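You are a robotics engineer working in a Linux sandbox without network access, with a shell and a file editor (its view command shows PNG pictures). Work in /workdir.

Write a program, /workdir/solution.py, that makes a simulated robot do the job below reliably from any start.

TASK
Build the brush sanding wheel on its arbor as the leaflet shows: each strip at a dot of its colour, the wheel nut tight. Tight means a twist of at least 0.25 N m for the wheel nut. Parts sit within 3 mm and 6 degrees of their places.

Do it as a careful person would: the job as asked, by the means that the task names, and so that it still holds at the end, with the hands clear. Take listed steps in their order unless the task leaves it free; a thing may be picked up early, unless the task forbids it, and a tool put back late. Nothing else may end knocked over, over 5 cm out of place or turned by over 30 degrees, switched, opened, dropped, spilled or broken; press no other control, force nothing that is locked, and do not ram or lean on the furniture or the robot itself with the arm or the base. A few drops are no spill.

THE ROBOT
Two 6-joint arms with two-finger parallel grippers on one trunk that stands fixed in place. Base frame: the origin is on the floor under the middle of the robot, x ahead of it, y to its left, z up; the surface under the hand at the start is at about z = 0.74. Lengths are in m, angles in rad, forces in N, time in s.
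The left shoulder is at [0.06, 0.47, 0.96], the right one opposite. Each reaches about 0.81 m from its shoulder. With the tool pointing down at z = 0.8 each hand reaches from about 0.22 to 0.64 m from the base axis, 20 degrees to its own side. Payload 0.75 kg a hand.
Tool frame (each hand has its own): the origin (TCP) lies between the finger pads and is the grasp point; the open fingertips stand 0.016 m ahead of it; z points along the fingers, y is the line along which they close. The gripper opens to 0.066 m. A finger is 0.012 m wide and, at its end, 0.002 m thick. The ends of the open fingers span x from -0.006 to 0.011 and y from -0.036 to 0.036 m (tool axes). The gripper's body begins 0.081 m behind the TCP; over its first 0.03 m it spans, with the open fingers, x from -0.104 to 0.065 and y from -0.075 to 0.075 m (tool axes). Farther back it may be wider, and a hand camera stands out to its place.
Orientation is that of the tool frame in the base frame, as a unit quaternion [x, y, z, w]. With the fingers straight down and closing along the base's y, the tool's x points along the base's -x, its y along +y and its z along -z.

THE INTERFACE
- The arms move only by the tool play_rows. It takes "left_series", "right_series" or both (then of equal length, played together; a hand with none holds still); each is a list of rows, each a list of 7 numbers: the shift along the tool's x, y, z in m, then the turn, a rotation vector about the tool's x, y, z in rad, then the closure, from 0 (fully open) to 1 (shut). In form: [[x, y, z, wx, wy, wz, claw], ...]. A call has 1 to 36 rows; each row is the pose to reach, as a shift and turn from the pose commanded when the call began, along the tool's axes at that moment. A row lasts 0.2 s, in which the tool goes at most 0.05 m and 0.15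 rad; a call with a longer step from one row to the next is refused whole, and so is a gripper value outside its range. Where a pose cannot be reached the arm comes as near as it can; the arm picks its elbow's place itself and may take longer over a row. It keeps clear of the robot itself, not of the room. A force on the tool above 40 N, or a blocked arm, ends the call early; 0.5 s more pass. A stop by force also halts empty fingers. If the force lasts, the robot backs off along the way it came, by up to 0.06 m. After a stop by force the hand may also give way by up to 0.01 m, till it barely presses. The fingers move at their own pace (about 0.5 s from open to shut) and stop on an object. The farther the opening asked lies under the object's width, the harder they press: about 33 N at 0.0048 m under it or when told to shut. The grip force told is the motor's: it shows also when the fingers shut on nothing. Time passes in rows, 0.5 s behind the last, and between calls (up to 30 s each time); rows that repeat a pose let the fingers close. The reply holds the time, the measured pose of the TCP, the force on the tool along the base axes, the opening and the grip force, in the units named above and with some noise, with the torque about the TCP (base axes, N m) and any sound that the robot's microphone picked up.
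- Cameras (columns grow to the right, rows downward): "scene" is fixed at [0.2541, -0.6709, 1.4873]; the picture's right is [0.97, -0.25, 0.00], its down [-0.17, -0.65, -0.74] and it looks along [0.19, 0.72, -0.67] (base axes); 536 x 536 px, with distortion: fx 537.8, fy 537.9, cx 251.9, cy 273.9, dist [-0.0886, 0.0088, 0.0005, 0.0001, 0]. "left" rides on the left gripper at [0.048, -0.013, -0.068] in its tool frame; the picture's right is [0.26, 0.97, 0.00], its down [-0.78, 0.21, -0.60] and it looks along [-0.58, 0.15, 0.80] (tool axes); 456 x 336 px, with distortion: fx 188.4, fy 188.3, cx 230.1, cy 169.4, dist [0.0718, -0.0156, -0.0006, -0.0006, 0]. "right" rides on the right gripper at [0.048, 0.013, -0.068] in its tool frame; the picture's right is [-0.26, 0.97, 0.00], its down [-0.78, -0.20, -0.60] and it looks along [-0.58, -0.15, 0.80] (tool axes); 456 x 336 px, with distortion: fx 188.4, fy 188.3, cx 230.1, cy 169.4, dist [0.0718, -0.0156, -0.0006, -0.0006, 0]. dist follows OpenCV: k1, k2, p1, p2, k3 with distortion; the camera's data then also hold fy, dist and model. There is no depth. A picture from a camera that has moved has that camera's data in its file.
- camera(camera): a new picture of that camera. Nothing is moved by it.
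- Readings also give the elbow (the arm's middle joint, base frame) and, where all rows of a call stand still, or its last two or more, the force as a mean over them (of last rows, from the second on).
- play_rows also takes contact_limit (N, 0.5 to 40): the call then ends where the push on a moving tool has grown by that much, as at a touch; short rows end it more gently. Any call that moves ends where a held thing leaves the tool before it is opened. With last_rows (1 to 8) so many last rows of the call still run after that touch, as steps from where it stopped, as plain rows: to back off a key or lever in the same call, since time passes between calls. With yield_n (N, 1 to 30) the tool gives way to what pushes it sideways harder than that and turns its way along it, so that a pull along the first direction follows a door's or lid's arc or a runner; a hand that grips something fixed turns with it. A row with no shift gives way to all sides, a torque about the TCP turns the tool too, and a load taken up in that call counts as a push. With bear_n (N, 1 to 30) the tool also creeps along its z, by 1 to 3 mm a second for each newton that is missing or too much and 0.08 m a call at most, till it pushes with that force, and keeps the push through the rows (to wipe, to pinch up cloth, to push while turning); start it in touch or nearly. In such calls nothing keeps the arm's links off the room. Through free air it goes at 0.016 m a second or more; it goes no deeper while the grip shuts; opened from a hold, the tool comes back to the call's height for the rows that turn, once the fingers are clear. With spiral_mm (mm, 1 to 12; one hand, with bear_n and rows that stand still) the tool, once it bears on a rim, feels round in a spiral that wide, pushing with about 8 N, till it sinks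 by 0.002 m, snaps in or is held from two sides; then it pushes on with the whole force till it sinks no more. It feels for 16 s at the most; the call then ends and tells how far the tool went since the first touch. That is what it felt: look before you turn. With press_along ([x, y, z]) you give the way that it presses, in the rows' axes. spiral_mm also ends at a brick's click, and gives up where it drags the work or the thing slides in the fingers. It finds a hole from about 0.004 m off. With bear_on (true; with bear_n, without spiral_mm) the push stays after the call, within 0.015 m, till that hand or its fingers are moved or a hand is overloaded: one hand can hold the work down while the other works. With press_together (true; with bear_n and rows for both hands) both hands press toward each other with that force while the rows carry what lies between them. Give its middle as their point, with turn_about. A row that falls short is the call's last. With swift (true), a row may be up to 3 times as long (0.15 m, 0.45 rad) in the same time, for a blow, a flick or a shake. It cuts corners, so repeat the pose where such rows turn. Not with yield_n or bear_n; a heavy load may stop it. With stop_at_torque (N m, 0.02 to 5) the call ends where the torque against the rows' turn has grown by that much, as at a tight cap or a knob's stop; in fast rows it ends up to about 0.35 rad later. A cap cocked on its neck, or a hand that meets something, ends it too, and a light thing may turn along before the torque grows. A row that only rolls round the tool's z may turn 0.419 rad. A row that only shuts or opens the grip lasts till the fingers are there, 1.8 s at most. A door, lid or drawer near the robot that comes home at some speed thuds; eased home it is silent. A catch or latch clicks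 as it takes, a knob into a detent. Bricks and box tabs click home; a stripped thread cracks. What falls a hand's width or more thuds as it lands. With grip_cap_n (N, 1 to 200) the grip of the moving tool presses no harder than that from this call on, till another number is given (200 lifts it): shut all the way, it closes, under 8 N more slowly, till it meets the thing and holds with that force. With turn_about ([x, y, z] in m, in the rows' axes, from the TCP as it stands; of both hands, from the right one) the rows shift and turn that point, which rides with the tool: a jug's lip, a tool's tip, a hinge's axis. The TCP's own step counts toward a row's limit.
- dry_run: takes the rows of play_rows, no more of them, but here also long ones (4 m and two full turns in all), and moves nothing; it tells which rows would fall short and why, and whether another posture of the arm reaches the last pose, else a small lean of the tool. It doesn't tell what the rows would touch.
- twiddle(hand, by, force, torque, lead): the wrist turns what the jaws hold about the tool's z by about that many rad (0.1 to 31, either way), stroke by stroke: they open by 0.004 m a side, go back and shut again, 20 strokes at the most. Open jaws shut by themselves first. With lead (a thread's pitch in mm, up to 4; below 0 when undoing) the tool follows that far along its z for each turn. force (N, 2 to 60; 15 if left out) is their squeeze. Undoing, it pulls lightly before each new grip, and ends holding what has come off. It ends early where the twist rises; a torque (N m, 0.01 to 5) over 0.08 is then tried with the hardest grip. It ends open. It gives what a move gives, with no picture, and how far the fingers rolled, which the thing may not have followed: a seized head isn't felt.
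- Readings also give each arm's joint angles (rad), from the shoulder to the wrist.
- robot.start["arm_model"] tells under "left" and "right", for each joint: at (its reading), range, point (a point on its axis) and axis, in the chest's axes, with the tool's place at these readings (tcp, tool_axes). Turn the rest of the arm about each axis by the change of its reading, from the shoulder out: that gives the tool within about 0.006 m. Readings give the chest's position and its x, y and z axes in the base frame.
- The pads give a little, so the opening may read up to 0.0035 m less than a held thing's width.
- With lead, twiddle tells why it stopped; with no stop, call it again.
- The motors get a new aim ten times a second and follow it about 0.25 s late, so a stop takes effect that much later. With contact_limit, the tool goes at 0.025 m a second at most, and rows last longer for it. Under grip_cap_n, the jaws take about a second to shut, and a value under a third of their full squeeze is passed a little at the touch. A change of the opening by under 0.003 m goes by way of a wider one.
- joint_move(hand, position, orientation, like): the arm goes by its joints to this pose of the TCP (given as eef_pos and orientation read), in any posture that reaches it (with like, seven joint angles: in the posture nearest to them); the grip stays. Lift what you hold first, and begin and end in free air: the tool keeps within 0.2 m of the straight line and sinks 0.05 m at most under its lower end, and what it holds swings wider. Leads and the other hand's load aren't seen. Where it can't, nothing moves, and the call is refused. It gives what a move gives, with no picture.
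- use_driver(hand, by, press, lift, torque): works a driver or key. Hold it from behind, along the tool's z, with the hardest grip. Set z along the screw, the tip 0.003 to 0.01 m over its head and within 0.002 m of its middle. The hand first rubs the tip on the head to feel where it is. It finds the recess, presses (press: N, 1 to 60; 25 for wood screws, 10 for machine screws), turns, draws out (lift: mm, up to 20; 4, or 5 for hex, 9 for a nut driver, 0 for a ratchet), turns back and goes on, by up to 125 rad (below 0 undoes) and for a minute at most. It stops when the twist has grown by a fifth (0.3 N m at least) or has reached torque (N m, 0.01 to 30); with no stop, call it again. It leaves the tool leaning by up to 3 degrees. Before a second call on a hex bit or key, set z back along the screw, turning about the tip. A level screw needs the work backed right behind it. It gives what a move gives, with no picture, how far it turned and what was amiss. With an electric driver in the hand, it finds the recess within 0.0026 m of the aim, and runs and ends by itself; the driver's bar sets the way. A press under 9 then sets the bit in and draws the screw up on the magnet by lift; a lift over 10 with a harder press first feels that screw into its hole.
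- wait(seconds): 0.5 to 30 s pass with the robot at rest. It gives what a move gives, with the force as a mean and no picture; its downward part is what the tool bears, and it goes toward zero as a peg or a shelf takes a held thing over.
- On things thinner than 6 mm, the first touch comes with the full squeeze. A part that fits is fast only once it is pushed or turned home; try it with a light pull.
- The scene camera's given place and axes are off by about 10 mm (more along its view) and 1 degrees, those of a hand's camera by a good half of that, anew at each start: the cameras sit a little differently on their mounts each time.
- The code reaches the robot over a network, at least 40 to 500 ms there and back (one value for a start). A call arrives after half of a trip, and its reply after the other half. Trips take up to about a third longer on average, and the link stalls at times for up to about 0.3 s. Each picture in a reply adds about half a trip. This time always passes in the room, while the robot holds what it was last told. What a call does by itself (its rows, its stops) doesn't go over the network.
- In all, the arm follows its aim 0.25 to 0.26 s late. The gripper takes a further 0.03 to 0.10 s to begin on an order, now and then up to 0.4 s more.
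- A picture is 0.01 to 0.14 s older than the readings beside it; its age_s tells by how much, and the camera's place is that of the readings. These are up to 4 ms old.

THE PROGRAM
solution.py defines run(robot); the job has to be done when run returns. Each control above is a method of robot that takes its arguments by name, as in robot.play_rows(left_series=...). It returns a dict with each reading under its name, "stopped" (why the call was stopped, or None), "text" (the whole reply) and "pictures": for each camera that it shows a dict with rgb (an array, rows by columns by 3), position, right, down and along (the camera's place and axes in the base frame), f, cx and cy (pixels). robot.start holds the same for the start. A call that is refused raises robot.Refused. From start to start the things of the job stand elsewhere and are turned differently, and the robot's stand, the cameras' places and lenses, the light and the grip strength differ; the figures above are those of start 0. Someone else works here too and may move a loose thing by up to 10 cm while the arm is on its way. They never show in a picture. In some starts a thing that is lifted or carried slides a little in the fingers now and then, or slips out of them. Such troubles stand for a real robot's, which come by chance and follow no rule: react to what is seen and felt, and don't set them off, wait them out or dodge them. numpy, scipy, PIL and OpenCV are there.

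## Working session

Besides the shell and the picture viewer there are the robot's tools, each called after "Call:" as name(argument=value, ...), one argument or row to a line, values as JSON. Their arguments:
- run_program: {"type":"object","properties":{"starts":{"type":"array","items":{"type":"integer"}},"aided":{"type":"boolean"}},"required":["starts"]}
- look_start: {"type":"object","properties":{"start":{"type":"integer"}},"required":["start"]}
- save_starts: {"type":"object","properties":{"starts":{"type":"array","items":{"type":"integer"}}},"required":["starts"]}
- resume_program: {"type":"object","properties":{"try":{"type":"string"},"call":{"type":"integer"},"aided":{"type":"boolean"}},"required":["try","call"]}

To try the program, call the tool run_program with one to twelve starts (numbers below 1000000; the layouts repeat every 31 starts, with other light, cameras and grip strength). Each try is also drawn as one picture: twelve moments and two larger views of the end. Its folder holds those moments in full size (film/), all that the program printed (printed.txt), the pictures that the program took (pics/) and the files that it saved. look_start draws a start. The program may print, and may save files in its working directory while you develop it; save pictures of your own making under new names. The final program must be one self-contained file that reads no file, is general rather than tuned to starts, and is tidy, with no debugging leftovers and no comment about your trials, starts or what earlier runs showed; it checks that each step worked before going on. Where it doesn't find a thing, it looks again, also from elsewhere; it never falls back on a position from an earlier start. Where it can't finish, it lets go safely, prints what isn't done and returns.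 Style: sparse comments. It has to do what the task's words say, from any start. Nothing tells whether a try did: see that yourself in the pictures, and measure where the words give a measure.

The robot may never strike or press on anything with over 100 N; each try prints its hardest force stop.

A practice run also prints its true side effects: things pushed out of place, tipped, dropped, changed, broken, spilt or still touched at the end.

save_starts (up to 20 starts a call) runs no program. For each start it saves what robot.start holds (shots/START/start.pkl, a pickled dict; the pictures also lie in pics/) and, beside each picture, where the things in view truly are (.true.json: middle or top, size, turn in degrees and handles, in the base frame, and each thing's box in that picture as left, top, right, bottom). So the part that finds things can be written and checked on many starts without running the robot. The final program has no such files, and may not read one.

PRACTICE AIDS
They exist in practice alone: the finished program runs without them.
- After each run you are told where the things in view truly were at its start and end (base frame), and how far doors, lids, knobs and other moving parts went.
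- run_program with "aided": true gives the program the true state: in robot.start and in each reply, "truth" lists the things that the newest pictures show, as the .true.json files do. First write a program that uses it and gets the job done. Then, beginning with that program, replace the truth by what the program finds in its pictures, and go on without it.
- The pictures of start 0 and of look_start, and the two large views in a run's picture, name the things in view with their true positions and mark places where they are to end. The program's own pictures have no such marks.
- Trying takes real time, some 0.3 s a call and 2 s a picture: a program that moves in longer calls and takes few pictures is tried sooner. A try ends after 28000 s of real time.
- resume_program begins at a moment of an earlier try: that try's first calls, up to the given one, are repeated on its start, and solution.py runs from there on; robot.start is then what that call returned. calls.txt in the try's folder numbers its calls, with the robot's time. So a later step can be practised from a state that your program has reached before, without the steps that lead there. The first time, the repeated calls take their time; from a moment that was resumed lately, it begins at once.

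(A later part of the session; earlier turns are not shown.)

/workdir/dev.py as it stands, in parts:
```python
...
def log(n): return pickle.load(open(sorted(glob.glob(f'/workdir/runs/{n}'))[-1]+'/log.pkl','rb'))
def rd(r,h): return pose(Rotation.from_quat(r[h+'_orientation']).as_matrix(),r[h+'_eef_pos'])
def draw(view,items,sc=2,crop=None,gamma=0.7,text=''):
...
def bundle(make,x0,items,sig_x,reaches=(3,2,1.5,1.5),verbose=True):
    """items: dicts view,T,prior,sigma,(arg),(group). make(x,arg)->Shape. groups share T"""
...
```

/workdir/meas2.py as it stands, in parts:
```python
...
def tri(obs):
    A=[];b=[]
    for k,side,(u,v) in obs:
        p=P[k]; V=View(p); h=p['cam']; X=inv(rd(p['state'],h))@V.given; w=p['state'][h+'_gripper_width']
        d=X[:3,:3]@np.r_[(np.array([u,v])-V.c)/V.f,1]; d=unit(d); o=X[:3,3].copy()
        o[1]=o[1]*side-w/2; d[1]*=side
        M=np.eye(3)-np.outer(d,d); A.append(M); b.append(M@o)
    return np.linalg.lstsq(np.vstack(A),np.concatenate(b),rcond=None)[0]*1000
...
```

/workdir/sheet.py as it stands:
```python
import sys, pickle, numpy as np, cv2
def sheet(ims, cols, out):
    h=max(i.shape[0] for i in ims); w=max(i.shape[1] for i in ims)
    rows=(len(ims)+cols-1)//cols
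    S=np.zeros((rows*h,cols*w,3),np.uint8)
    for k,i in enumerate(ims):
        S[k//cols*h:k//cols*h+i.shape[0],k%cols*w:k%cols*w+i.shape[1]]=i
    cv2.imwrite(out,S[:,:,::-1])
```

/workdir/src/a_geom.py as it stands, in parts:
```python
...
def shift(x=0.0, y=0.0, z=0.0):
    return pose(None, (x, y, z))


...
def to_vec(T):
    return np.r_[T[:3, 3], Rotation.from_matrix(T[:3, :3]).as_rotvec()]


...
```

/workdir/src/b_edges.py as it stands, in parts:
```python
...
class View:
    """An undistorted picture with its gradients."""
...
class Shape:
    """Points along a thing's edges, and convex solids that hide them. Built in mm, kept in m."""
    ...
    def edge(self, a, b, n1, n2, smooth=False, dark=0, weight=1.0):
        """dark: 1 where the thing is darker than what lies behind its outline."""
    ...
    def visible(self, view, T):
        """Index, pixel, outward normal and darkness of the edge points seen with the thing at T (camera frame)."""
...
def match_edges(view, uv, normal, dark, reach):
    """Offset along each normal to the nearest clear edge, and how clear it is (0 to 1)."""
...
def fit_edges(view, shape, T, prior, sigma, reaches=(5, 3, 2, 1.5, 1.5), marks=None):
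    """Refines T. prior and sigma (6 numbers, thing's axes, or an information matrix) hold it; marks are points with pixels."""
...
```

```bash
cd /workdir; cat > meas3.py <<'E'
from dev import *
def fingers(x,w):
    s=Shape(1.5); n=np.zeros(3); cam=np.array([1,0,-1.])
    for side in (-1,1):
        def E(a,b,out,dark=1,wt=1):
            m=np.array([1,side,1]); o=np.array([0,side*w/2,0])
            out=np.array(out,float)*m
            s.edge(np.array(a)*m+o,np.array(b)*m+o,out+cam*50,out-cam*50,dark=dark,weight=wt)
        E([x[0]-0.7,x[1],16],[-x[0]+0.7,x[1],16],[0,0,1],wt=3)
        E([-x[2],0,14],[-x[3],0,-35],[-1,-1,0])
        E([x[4],x[5],14],[x[6],x[7],-20],[1,1,0])
        E([x[8],x[9],-22],[x[10],x[11],-40],[-1,0,0],dark=0,wt=0.5)
    return s
x0=[4.8,0,5.2,15,5.3,1.5,14,9.5,2.5,3,5.5,4.5]
items=[]
for st in (14,22,9):
    for p in log(f'009_start{st}')['pics']:
        if p['tag']=='fing' and p['state'][p['cam']+'_gripper_width']>0.03:
            V=View(p); h=p['cam']; T=inv(V.given)@rd(p['state'],h)
            items.append(dict(view=V,T=T,prior=T,sigma=[.008]*3+[.01]*3,arg=p['state'][h+'_gripper_width']*1000,group=(st,h)))
for g in set(i['group'] for i in items):
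    G=[i for i in items if i['group']==g]; it=G[0]; sh=fingers(x0,it['arg']); best=None
    for dx in np.arange(-15,16,2.5):
      for dy in np.arange(-15,16,2.5):
        for dz in np.arange(-15,16,5):
            T=it['prior']@shift(dx*MM,dy*MM,dz*MM); k,uv,nr,d=sh.visible(it['view'],T)
            off,cl=match_edges(it['view'],uv,nr,d,6); sc=(cl*np.exp(-(off/4)**2)).mean()
            if best is None or sc>best[0]: best=(sc,T)
    f=fit_edges(it['view'],sh,best[1],it['prior'],it['sigma'],(8,6,4,3))
    print(g,best[0],f.score,to_vec(inv(it['prior'])@f.T)*1000)
    for i in G: i['T']=f.T
x=bundle(fingers,x0,items,[2]*12,(5,4,3,2,2,1.5,1.5,1.5))
for i in items[::3]: print(i['group'],to_vec(inv(i['prior'])@i['T'])*1000)
sheet([draw(i['view'],[(fingers(x,i['arg']),i['T'])],1.5,(0,60,456,336)) for i in (items[0],items[2],items[9],items[11])],2,'v/a.png')
pickle.dump(x,open('v/fing.pkl','wb'))
E
python3 meas3.py
```

```text
(9, 'right') 0.7397086343831916 0.9215074268957744 [ 2.613  3.984  6.826 17.359 -6.631 -0.324]
(14, 'left') 0.7809605721519375 0.945973813199462 [ 10.808  -2.027  -7.471 -20.667   2.535  -6.333]
(14, 'right') 0.7907794929613766 0.8525641025641025 [  0.142  -6.19    9.578  37.184 -11.527  -1.396]
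(22, 'left') 0.8602449586138188 0.9391025641025641 [  9.341  -0.456  -0.055 -23.93   -2.357  -9.472]
(22, 'right') 0.8161840465931689 0.8653846153846154 [ -1.749   1.996   1.998  15.727 -19.814   4.298]
(9, 'left') 0.7620853355291177 0.9546600190492777 [  7.484  -4.157  -3.433 -23.376  -4.149  -6.967]
5 rms 0.936 [ 4.8  -0.39  5.81 14.09  5.2   2.16 13.63 12.1   3.26  2.26  6.8   3.64]
4 rms 0.721 [ 4.8  -0.43  5.89 13.98  5.01  2.75 13.27 13.25  3.64  1.93  6.96  3.5 ]
3 rms 0.612 [ 4.8  -0.43  5.89 13.94  5.02  2.88 13.16 13.72  3.75  1.9   6.91  3.58]
2 rms 0.471 [ 4.8  -0.42  5.83 13.81  5.16  2.82 13.14 14.12  3.65  2.11  6.64  3.95]
2 rms 0.441 [ 4.8  -0.41  5.77 13.73  5.24  2.78 13.13 14.36  3.52  2.32  6.52  4.16]
1.5 rms 0.353 [ 4.8  -0.39  5.69 13.63  5.35  2.7  13.09 14.71  3.26  2.6   6.51  4.29]
1.5 rms 0.339 [ 4.8  -0.38  5.63 13.6   5.4   2.66 13.08 14.86  3.07  2.78  6.55  4.34]
1.5 rms 0.334 [ 4.8  -0.38  5.6  13.6   5.42  2.63 13.07 14.91  3.01  2.84  6.56  4.37]
sd [2.   0.05 0.8  0.8  0.81 0.35 0.8  0.3  0.81 0.16 0.82 0.16]
(14, 'left') [ 10.761  -1.921  -8.455 -15.367   7.845  -8.238]
(14, 'right') [-0.093 -5.998  8.481 41.536 -6.796  9.484]
(22, 'left') [  9.318  -0.332  -0.999 -18.262   2.552 -10.853]
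(22, 'right') [-1.998  1.967  0.667 14.573 -9.555  8.912]
(9, 'left') [  7.45   -4.097  -4.51  -19.122   0.223  -9.553]
(9, 'right') [ 2.447  3.969  5.86  16.195  5.241  2.667]
```

View /workdir/v/a.png

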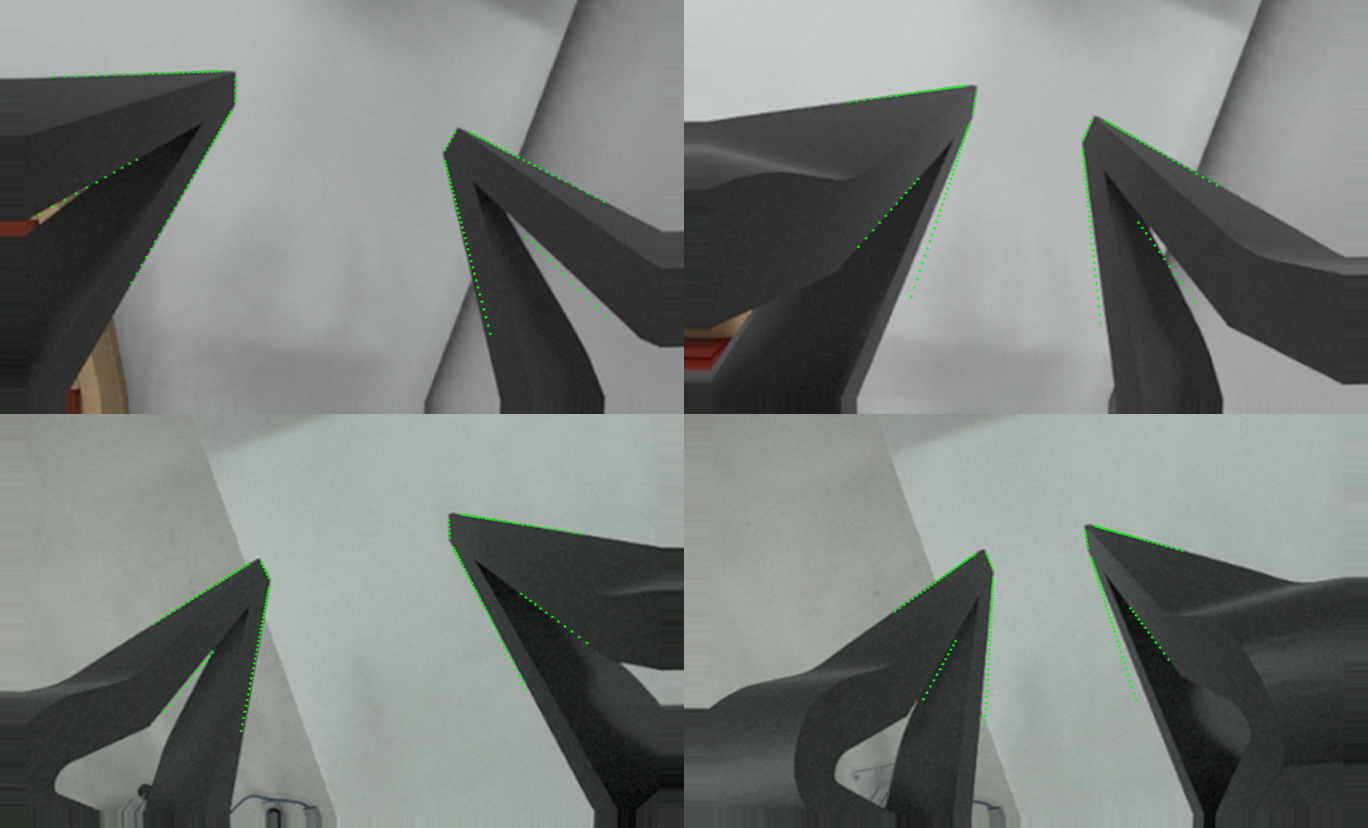

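```bash
cd /workdir && ls -la && ls src runs && wc -l src/*.py *.py
```

```text
total 92
drwxr-xr-x  9 agent agent 4096 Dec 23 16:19 .
drwxr-xr-x 22 root  root  4096 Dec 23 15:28 ..
drwxr-xr-x  2 agent agent 4096 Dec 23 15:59 __pycache__
-rw-r--r--  1 agent agent 1129 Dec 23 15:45 common.py
-rw-r--r--  1 agent agent 2907 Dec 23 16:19 dev.py
-rw-r--r--  1 agent agent 1829 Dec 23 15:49 kin.py
-rw-r--r--  1 agent agent  841 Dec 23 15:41 lay.py
-rw-r--r--  1 agent agent 1968 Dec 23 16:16 meas1.py
-rw-r--r--  1 agent agent 1757 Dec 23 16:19 meas2.py
-rw-r--r--  1 agent agent 1926 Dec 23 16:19 meas3.py
-rw-r--r--  1 agent agent 1850 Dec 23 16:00 mock.py
-rw-r--r--  1 agent agent 3538 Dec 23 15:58 mot0.py
drwxr-xr-x  2 agent agent 4096 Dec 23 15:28 pics
-rw-r--r--  1 agent agent 1025 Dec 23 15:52 plot.py
drwxr-xr-x 13 agent agent 4096 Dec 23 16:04 runs
-rw-r--r--  1 agent agent  811 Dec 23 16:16 sh.py
-rw-r--r--  1 agent agent  344 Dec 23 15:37 sheet.py
drwxr-xr-x 33 agent agent 4096 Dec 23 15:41 shots
-rw-r--r--  1 agent agent  593 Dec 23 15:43 show.py
-rw-r--r--  1 agent agent 2474 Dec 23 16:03 solution.py
drwxr-xr-x  2 agent agent 4096 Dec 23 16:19 src
drwxr-xr-x  3 agent agent 4096 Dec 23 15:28 start0
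drwxr-xr-x  2 agent agent 4096 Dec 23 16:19 v
runs:
002_start1
004_start0
005_start0
005_start1
005_start2
006_start0
007_start0
008_start14
009_start14
009_start22
009_start9

src:
a_geom.py
b_edges.py
  101 src/a_geom.py
  222 src/b_edges.py
   20 common.py
   50 dev.py
   34 kin.py
   16 lay.py
   29 meas1.py
   25 meas2.py
   35 meas3.py
   31 mock.py
   69 mot0.py
   17 plot.py
   18 sh.py
    8 sheet.py
   16 show.py
   44 solution.py
  735 total
```

```bash
cd /workdir && cat src/a_geom.py src/b_edges.py dev.py kin.py
```

```text
"""Builds the brush sanding wheel: collar, flange, hub, coarse strips, fine strips, flange, nut."""
import itertools

import cv2
import numpy as np
from scipy.spatial import ConvexHull
from scipy.spatial.transform import Rotation

MM = 0.001
DEG = np.pi / 180
UP = np.array([0.0, 0.0, 1.0])
cv2.setNumThreads(1)


class Failed(Exception):
    """A step that cannot be finished."""


# ---------------------------------------------------------------- frames

def rot_x(a):
    c, s = np.cos(a), np.sin(a)
    return np.array([[1.0, 0, 0], [0, c, -s], [0, s, c]])


def rot_y(a):
    c, s = np.cos(a), np.sin(a)
    return np.array([[c, 0, s], [0, 1.0, 0], [-s, 0, c]])


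def rot_z(a):
    c, s = np.cos(a), np.sin(a)
    return np.array([[c, -s, 0], [s, c, 0], [0, 0, 1.0]])


def pose(R=None, p=(0, 0, 0)):
    T = np.eye(4)
    if R is not None:
        T[:3, :3] = R
    T[:3, 3] = p
    return T


def shift(x=0.0, y=0.0, z=0.0):
    return pose(None, (x, y, z))


def turn(a):
    return pose(rot_z(a))


def inv(T):
    return pose(T[:3, :3].T, -T[:3, :3].T @ T[:3, 3])


def apply(T, P):
    return np.asarray(P) @ T[:3, :3].T + T[:3, 3]


def to_pose(v):
    return pose(cv2.Rodrigues(np.array(v[3:6], float))[0], v[:3])


def to_vec(T):
    return np.r_[T[:3, 3], Rotation.from_matrix(T[:3, :3]).as_rotvec()]


def gap(A, B):
    v = to_vec(inv(A) @ B)
    return np.linalg.norm(v[:3]), np.linalg.norm(v[3:])


def blend(A, B, t):
    return A @ to_pose(to_vec(inv(A) @ B) * t)


def wrap(a, period=2 * np.pi):
    return (a + period / 2) % period - period / 2


def unit(v):
    return v / np.maximum(np.linalg.norm(v, axis=-1, keepdims=True), 1e-12)


def heading(a):
    return np.array([np.cos(a), np.sin(a), 0.0])


def yaw_of(T):
    return np.arctan2(T[1, 0] - T[0, 1], T[0, 0] + T[1, 1])


def tilt_of(T):
    return np.arccos(np.clip(T[2, 2], -1, 1))


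def leaning(toward, lean, roll=0.0):
    """Tool axes with the wrist leaning to the given bearing; at roll 0 the camera is on the low side."""
    return rot_z(toward + np.pi) @ rot_y(np.pi - lean) @ rot_z(roll)


# ---------------------------------------------------------------- pictures and edge fitting

class View:
    """An undistorted picture with its gradients."""

    def __init__(self, picture):
        self.f = np.array([picture["f"], picture.get("fy", picture["f"])], float)
        self.c = np.array([picture["cx"], picture["cy"]], float)
        K = np.array([[self.f[0], 0, self.c[0]], [0, self.f[1], self.c[1]], [0, 0, 1]])
        raw = np.asarray(picture["rgb"], np.float32)
        h, w = raw.shape[:2]
        dist = np.array(picture.get("dist", np.zeros(5)), float)
        mx, my = cv2.initUndistortRectifyMap(K, dist, None, K, (w, h), cv2.CV_32FC1)
        self.rgb = cv2.remap(raw, mx, my, cv2.INTER_CUBIC, borderMode=cv2.BORDER_REPLICATE).clip(0, 255)
        self.valid = ((mx > 2) & (mx < w - 3) & (my > 2) & (my < h - 3)).astype(np.float32)
        self.soft = cv2.GaussianBlur(self.rgb, (0, 0), 0.6)
        self.gx = cv2.Scharr(self.soft, -1, 1, 0, scale=1 / 32)
        self.gy = cv2.Scharr(self.soft, -1, 0, 1, scale=1 / 32)
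        axes = np.array([picture["right"], picture["down"], picture["along"]], float).T
        self.given = pose(Rotation.from_matrix(axes).as_matrix(), picture["position"])
        self.T = self.given
        self.blockers = []

    def project(self, P):
        return P[..., :2] / np.maximum(P[..., 2:], 1e-3) * self.f + self.c

    def pixel(self, P):
        return self.project(apply(inv(self.T), P))

    def on_plane(self, uv, z):
        n = (np.asarray(uv, float) - self.c) / self.f
        d = np.concatenate([n, np.ones_like(n[..., :1])], -1) @ self.T[:3, :3].T
        return self.T[:3, 3] + d * ((z - self.T[2, 3]) / np.minimum(d[..., 2:], -1e-6))

    @staticmethod
    def sample(image, uv):
        uv = np.asarray(uv, np.float32)
        if uv.size == 0:
            return np.zeros(uv.shape[:-1] + image.shape[2:], np.float32)
        grid = uv if uv.ndim == 3 else uv[None]
        out = cv2.remap(image, grid[..., 0], grid[..., 1], cv2.INTER_LINEAR)
        return out if uv.ndim == 3 else out[0]

    def sees(self, P):
        """Which points (camera frame) lie in the picture and behind no blocker."""
        ok = (P[:, 2] > 0.012) & (self.sample(self.valid, self.project(P)) > 0.99)
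        for T, solids in self.blockers:
            ok &= ~hidden(apply(inv(T), P), inv(T)[:3, 3], solids, 1.0 * MM)
        return ok


def hull(points):
    return np.unique(ConvexHull(points).equations.round(7), axis=0)


def hidden(P, eye, solids, margin=-0.25 * MM):
    out = np.zeros(len(P), bool)
    for planes in solids:
        at_point = P @ planes[:, :3].T + planes[:, 3] - margin
        slope = planes[:, :3] @ eye + planes[:, 3] - margin - at_point
        t = -at_point / np.where(np.abs(slope) < 1e-12, 1e-12, slope)
        enter = np.where(slope < 0, t, 0).max(1).clip(0, None)
        leave = np.where(slope >= 0, t, 1).min(1).clip(None, 1)
        out |= enter < leave
    return out


def circle(r, n=48, start=0.0):
    a = start + np.arange(n) * 2 * np.pi / n
    return r * np.c_[np.cos(a), np.sin(a)]


def rectangle(x0, x1, y0, y1):
    return np.array([[x0, y0], [x1, y0], [x1, y1], [x0, y1]], float)


class Shape:
    """Points along a thing's edges, and convex solids that hide them. Built in mm, kept in m."""

    def __init__(self, spacing):
        self.spacing = spacing
        self.rows = np.zeros((0, 15))
        self.solids = []

    def edge(self, a, b, n1, n2, smooth=False, dark=0, weight=1.0):
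        """dark: 1 where the thing is darker than what lies behind its outline."""
        a, b = np.array(a, float), np.array(b, float)
        length = np.linalg.norm(b - a)
        n = max(1, int(round(length / self.spacing - 0.01)))
        P = a + (b - a) * ((np.arange(n) + 0.5) / n)[:, None]
        rest = np.r_[(b - a) / length, n1, n2, smooth, dark, weight]
        self.rows = np.r_[self.rows, np.c_[P * MM, np.tile(rest, (n, 1))]]

    def solid(self, outline, z0, z1):
        self.solids.append(hull(np.r_[np.c_[outline, np.full(len(outline), z0)],
                                      np.c_[outline, np.full(len(outline), z1)]] * MM))

    def prism(self, outline, z0, z1, parts="tbs", solid=True, **style):
        """Edges of an upright prism: t(op), b(ottom), s(ides). A clockwise outline is a hole."""
        ahead = np.roll(outline, -1, 0)
        side = unit(np.c_[(ahead - outline)[:, ::-1] * [1, -1], np.zeros(len(outline))])
        for i, (a, b) in enumerate(zip(outline, ahead)):
            if "t" in parts:
                self.edge([*a, z1], [*b, z1], side[i], UP, **style)
            if "b" in parts:
                self.edge([*a, z0], [*b, z0], side[i], -UP, **style)
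            if "s" in parts:
                self.edge([*a, z0], [*a, z1], side[i - 1], side[i], smooth=side[i - 1] @ side[i] > 0.85, **style)
        if solid:
            self.solid(outline, z0, z1)
        return self

    def join(self, other, T=None):
        T = np.eye(4) if T is None else T
        rows = other.rows.copy()
        rows[:, :3] = apply(T, rows[:, :3])
        for k in (3, 6, 9):
            rows[:, k:k + 3] = rows[:, k:k + 3] @ T[:3, :3].T
        self.rows = np.r_[self.rows, rows]
        self.solids = self.solids + [planes @ inv(T) for planes in other.solids]
        return self

    def visible(self, view, T):
        """Index, pixel, outward normal and darkness of the edge points seen with the thing at T (camera frame)."""
        eye = inv(T)[:3, 3]
        r = self.rows
        to_eye = eye - r[:, :3]
        a, b = (to_eye * r[:, 6:9]).sum(1) > 0, (to_eye * r[:, 9:12]).sum(1) > 0
        k = np.flatnonzero(np.where(r[:, 12] > 0, a ^ b, a | b))
        k = k[view.sees(apply(T, r[k, :3]))]
        k = k[~hidden(r[k, :3], eye, self.solids)]
        uv = view.project(apply(T, r[k, :3]))
        along = unit(view.project(apply(T, r[k, :3] + 1e-4 * r[k, 3:6])) - uv)
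        normal = along[:, ::-1] * [1, -1]
        out = view.project(apply(T, r[k, :3] + 1e-4 * (r[k, 6:9] + r[k, 9:12]))) - uv
        normal *= np.where((out * normal).sum(1) < 0, -1, 1)[:, None]
        return k, uv, normal, r[k, 13] * (a ^ b)[k]


def contrast(view, uv, normal, dark):
    """Edge strength across the normals at pixels uv (points by places by 2): raw, and relative to the brightness."""
    gx, gy = view.sample(view.gx, uv), view.sample(view.gy, uv)
    nx, ny = normal[:, 0, None, None].astype(np.float32), normal[:, 1, None, None].astype(np.float32)
    across, along = gx * nx + gy * ny, gy * nx - gx * ny
    raw = np.sqrt((across ** 2).sum(2))
    clean = np.maximum(raw - np.sqrt((along ** 2).sum(2)), 0) * (across.sum(2) * dark[:, None] >= 0)
    return raw, clean / (view.sample(view.soft, uv).sum(2) / 3 + 40) * view.sample(view.valid, uv)


def match_edges(view, uv, normal, dark, reach):
    """Offset along each normal to the nearest clear edge, and how clear it is (0 to 1)."""
    s = np.arange(-reach - 0.5, reach + 0.51, 0.5)
    raw, clear = contrast(view, uv[:, None] + s[:, None] * normal[:, None], normal, dark)
    peak = (raw[:, 1:-1] >= raw[:, :-2]) & (raw[:, 1:-1] > raw[:, 2:])
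    clear = np.clip((clear[:, 1:-1] - 0.012) / 0.1, 0, None) * peak
    j = (np.sqrt(np.minimum(clear, 2)) * np.exp(-(s[1:-1] / reach) ** 2)).argmax(1)
    i = np.arange(len(uv))
    a, b, c = raw[i, j], raw[i, j + 1], raw[i, j + 2]
    fine = np.clip(0.5 * (a - c) / np.minimum(a - 2 * b + c, -1e-6), -0.5, 0.5)
    return s[j + 1] + 0.5 * fine, np.minimum(clear[i, j], 1)


def pixel_jacobian(view, T, P, normal):
    C = apply(T, P)
    nf = normal * view.f / C[:, 2:]
    a = np.c_[nf, -(nf * C[:, :2]).sum(1) / C[:, 2]] @ T[:3, :3]
    return np.c_[a, np.cross(P, a)]


class Fit:
    """A thing's pose in the camera frame, with its information matrix and the share of its edges found."""

    def __init__(self, T, info=None, score=0.0, count=0):
        self.T, self.info, self.score, self.count = T, info, score, count


def fit_edges(view, shape, T, prior, sigma, reaches=(5, 3, 2, 1.5, 1.5), marks=None):
    """Refines T. prior and sigma (6 numbers, thing's axes, or an information matrix) hold it; marks are points with pixels."""
    sigma = np.asarray(sigma, float)
    held = sigma if sigma.ndim == 2 else np.diag(sigma ** -2)
    result = Fit(T, np.zeros((6, 6)))
    for reach in reaches:
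        k, uv, normal, dark = shape.visible(view, T)
        if len(k) < 6:
            return result
        offset, clear = match_edges(view, uv, normal, dark, reach)
        P, goal = shape.rows[k, :3], (uv * normal).sum(1) + offset
        weight = clear * shape.rows[k, 14] / max(0.8, 0.4 * reach) ** 2
        limit = np.full(len(k), max(1.1, 1.1 * reach - 0.6))
        if marks is not None and len(marks[0]):
            n = len(marks[0])
            P = np.r_[P, marks[0], marks[0]]
            normal = np.r_[normal, np.tile([1.0, 0], (n, 1)), np.tile([0, 1.0], (n, 1))]
            goal = np.r_[goal, marks[1][:, 0], marks[1][:, 1]]
            weight, limit = np.r_[weight, np.full(2 * n, 25.0)], np.r_[limit, np.full(2 * n, reach + 0.5)]
        for _ in range(3):
            error = goal - (view.project(apply(T, P)) * normal).sum(1)
            w = weight * np.clip(1 - (error / limit) ** 2, 0, None) ** 2
            J = pixel_jacobian(view, T, P, normal)
            info = (J.T * w) @ J
            T = T @ to_pose(np.linalg.solve(info + held, J.T @ (w * error) + held @ to_vec(inv(T) @ prior)))
        good = (np.abs(error[:len(k)]) < 0.9) * np.minimum(3 * clear, 1)
        result = Fit(T, info, np.average(good, weights=shape.rows[k, 14]), len(k))
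    return result


def slide(view, shape, T, radius, step=1.5, most=120):
    """The best shift of the thing across the line of sight within radius pixels: its score and pose."""
    k, uv, normal, dark = shape.visible(view, T)
    if len(k) < 10:
        return 0.0, T
    pick = np.linspace(0, len(k) - 1, min(most, len(k))).astype(int)
    s = np.arange(-int(radius / step), int(radius / step) + 1) * step
    moves = np.array([(a, b) for a in s for b in s if np.hypot(a, b) <= radius + 1e-6])
    clear = contrast(view, uv[pick, None] + moves, normal[pick], dark[pick])[1]
    score = np.average(np.minimum(clear / 0.1, 1), axis=0, weights=shape.rows[k[pick], 14])
    score = score * (1 - 0.15 * (moves ** 2).sum(1) / max(radius, 1) ** 2)
    j = score.argmax()
    depth = apply(T, shape.rows[k, :3])[:, 2].mean()
    return score[j], shift(*(moves[j] / view.f * depth)) @ T


import sys,glob,pickle,json,os,time
for _f in sorted(glob.glob('/workdir/src/*.py')):
    exec(compile(open(_f).read(),_f,'exec'))
from sheet import sheet
np.set_printoptions(linewidth=200,suppress=True,precision=3)
def start(s): return pickle.load(open(f'/workdir/shots/{s}/start.pkl','rb'))
def log(n): return pickle.load(open(sorted(glob.glob(f'/workdir/runs/{n}'))[-1]+'/log.pkl','rb'))
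def rd(r,h): return pose(Rotation.from_quat(r[h+'_orientation']).as_matrix(),r[h+'_eef_pos'])
def draw(view,items,sc=2,crop=None,gamma=0.7,text=''):
    im=(255*(view.rgb/255)**gamma).astype(np.uint8)
    x0,y0,x1,y1=crop or (0,0,im.shape[1],im.shape[0])
    im=cv2.resize(im[y0:y1,x0:x1],None,fx=sc,fy=sc,interpolation=cv2.INTER_CUBIC)
    for n,(sh,T) in enumerate(items):
        k,uv,nr,d=sh.visible(view,T)
        for u in uv: cv2.circle(im,tuple((((u-[x0,y0]+0.5)*sc-0.5)*16).round().astype(int).tolist()),10,[(0,255,0),(255,255,0),(0,255,255),(255,0,255)][n%4],-1,cv2.LINE_AA,4)
    cv2.putText(im,text,(3,12),0,0.42,(255,128,0),1,cv2.LINE_AA)
    return im
def bundle(make,x0,items,sig_x,reaches=(3,2,1.5,1.5),verbose=True):
    """items: dicts view,T,prior,sigma,(arg),(group). make(x,arg)->Shape. groups share T"""
    x=np.array(x0,float); n=len(x)
    groups={}
    for i,it in enumerate(items): groups.setdefault(it.get('group',i),[]).append(it)
    for reach in reaches:
        cache={}
        def shapes(arg):
            if arg not in cache:
                cache[arg]=(make(x,arg),[make(x+np.eye(n)[j]*1e-5,arg).rows[:,:3] for j in range(n)])
            return cache[arg]
        H=np.diag(np.array(sig_x,float)**-2.); g=H@(np.array(x0)-x); back=[]; E=[]
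        for G in groups.values():
            T=G[0]['T']; held=np.diag(np.array(G[0]['sigma'],float)**-2)
            A=held.copy(); B=np.zeros((6,n)); b=held@to_vec(inv(T)@G[0]['prior'])
            for it in G:
                v=it['view']; sh,ds=shapes(it.get('arg'))
                k,uv,nr,dark=sh.visible(v,T)
                if len(k)<6: continue
                off,cl=match_edges(v,uv,nr,dark,reach)
                w=cl*sh.rows[k,14]*np.clip(1-(off/(reach+0.3))**2,0,None)**2/0.64
                J=pixel_jacobian(v,T,sh.rows[k,:3],nr)
                Jx=np.array([((v.project(apply(T,d[k]))-uv)*nr).sum(1)/1e-5 for d in ds]).T
                A+=(J.T*w)@J; B+=(J.T*w)@Jx; b+=J.T@(w*off); H+=(Jx.T*w)@Jx; g+=Jx.T@(w*off); E.append((off,w))
            Ai=np.linalg.inv(A); H-=B.T@Ai@B; g-=B.T@Ai@b; back.append((G,Ai,B,b))
        dx=np.linalg.solve(H,g); x=x+dx
        for G,Ai,B,b in back:
            T=G[0]['T']@to_pose(Ai@(b-B@dx))
            for it in G: it['T']=T
        o=np.concatenate([e[0] for e in E]); w=np.concatenate([e[1] for e in E])
        if verbose: print(reach,'rms',np.sqrt((w*o*o).sum()/w.sum()).round(3),x.round(2))
    if verbose: print('sd',np.sqrt(np.diag(np.linalg.inv(H))).round(2))
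    return x
import numpy as np
from scipy.spatial.transform import Rotation as Rot
L1,L2,L3,A2=0.30585,0.3000,0.1997,0.1963
def Rz(a): c,s=np.cos(a),np.sin(a); return np.array([[c,-s,0],[s,c,0],[0,0,1.]])
def Ry(a): c,s=np.cos(a),np.sin(a); return np.array([[c,0,s],[0,1.,0],[-s,0,c]])
def Rx(a): c,s=np.cos(a),np.sin(a); return np.array([[1.,0,0],[0,c,-s],[0,s,c]])
def pose(R,p):
    T=np.eye(4); T[:3,:3]=R; T[:3,3]=p; return T
SG={'left':-1,'right':1}
LO=np.array([-3.054,-1.815,0.035,-3.054,-1.8326,-3.054]); HI=np.array([3.054,1.2217,3.1067,3.054,2.199,3.054])
def fk(h,q):
    s=SG[h]; B=Rz(s*q[0]); a=q[1]+A2; b=q[1]+q[2]
    W=np.array([0.06,-0.47*s,0.96])+B@np.array([L1*np.sin(a)+L2*np.sin(b),0,L1*np.cos(a)+L2*np.cos(b)])
    R=B@Ry(b)@Rz(s*q[3])@Ry(q[4])@Rz(s*q[5])
    return pose(R,W+L3*R[:,2])
def wrap(a): return (a+np.pi)%(2*np.pi)-np.pi
def ik(h,T,flip=False):
    s=SG[h]; W=T[:3,3]-L3*T[:3,2]-np.array([0.06,-0.47*s,0.96])
    d=np.linalg.norm(W)
    if d>=L1+L2: return None
    az=np.arctan2(W[1],W[0]); e=np.arccos((d*d-L1*L1-L2*L2)/(2*L1*L2))
    a=np.arctan2(np.hypot(W[0],W[1]),W[2])-np.arctan2(L2*np.sin(e),L1+L2*np.cos(e))
    M=(Rz(az)@Ry(a+e)).T@T[:3,:3]
    q5=np.arctan2(M[1,2],M[0,2]); q6=np.arccos(np.clip(M[2,2],-1,1)); q7=np.arctan2(M[2,1],-M[2,0])
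    if flip: q5,q6,q7=wrap(q5+np.pi),-q6,wrap(q7+np.pi)
    return np.array([s*az,a-A2,e+A2,s*q5,q6,s*q7])
def q6(r,h): return np.delete(np.array(r[h+'_joint angles'],float),2)
def rd(r,h): return pose(Rot.from_quat(r[h+'_orientation']).as_matrix(),r[h+'_eef_pos'])
def lean(gam,th,roll=0):
    # wrist stands toward azimuth gam; roll 0: camera on the wrist's side (below)
    return Rz(gam+np.pi)@Ry(np.pi-th)@Rz(roll)
def row(T0,T,c):
    D=np.linalg.inv(T0)@T
    return [*map(float,D[:3,3]),*map(float,Rot.from_matrix(D[:3,:3]).as_rotvec()),float(c)]
```

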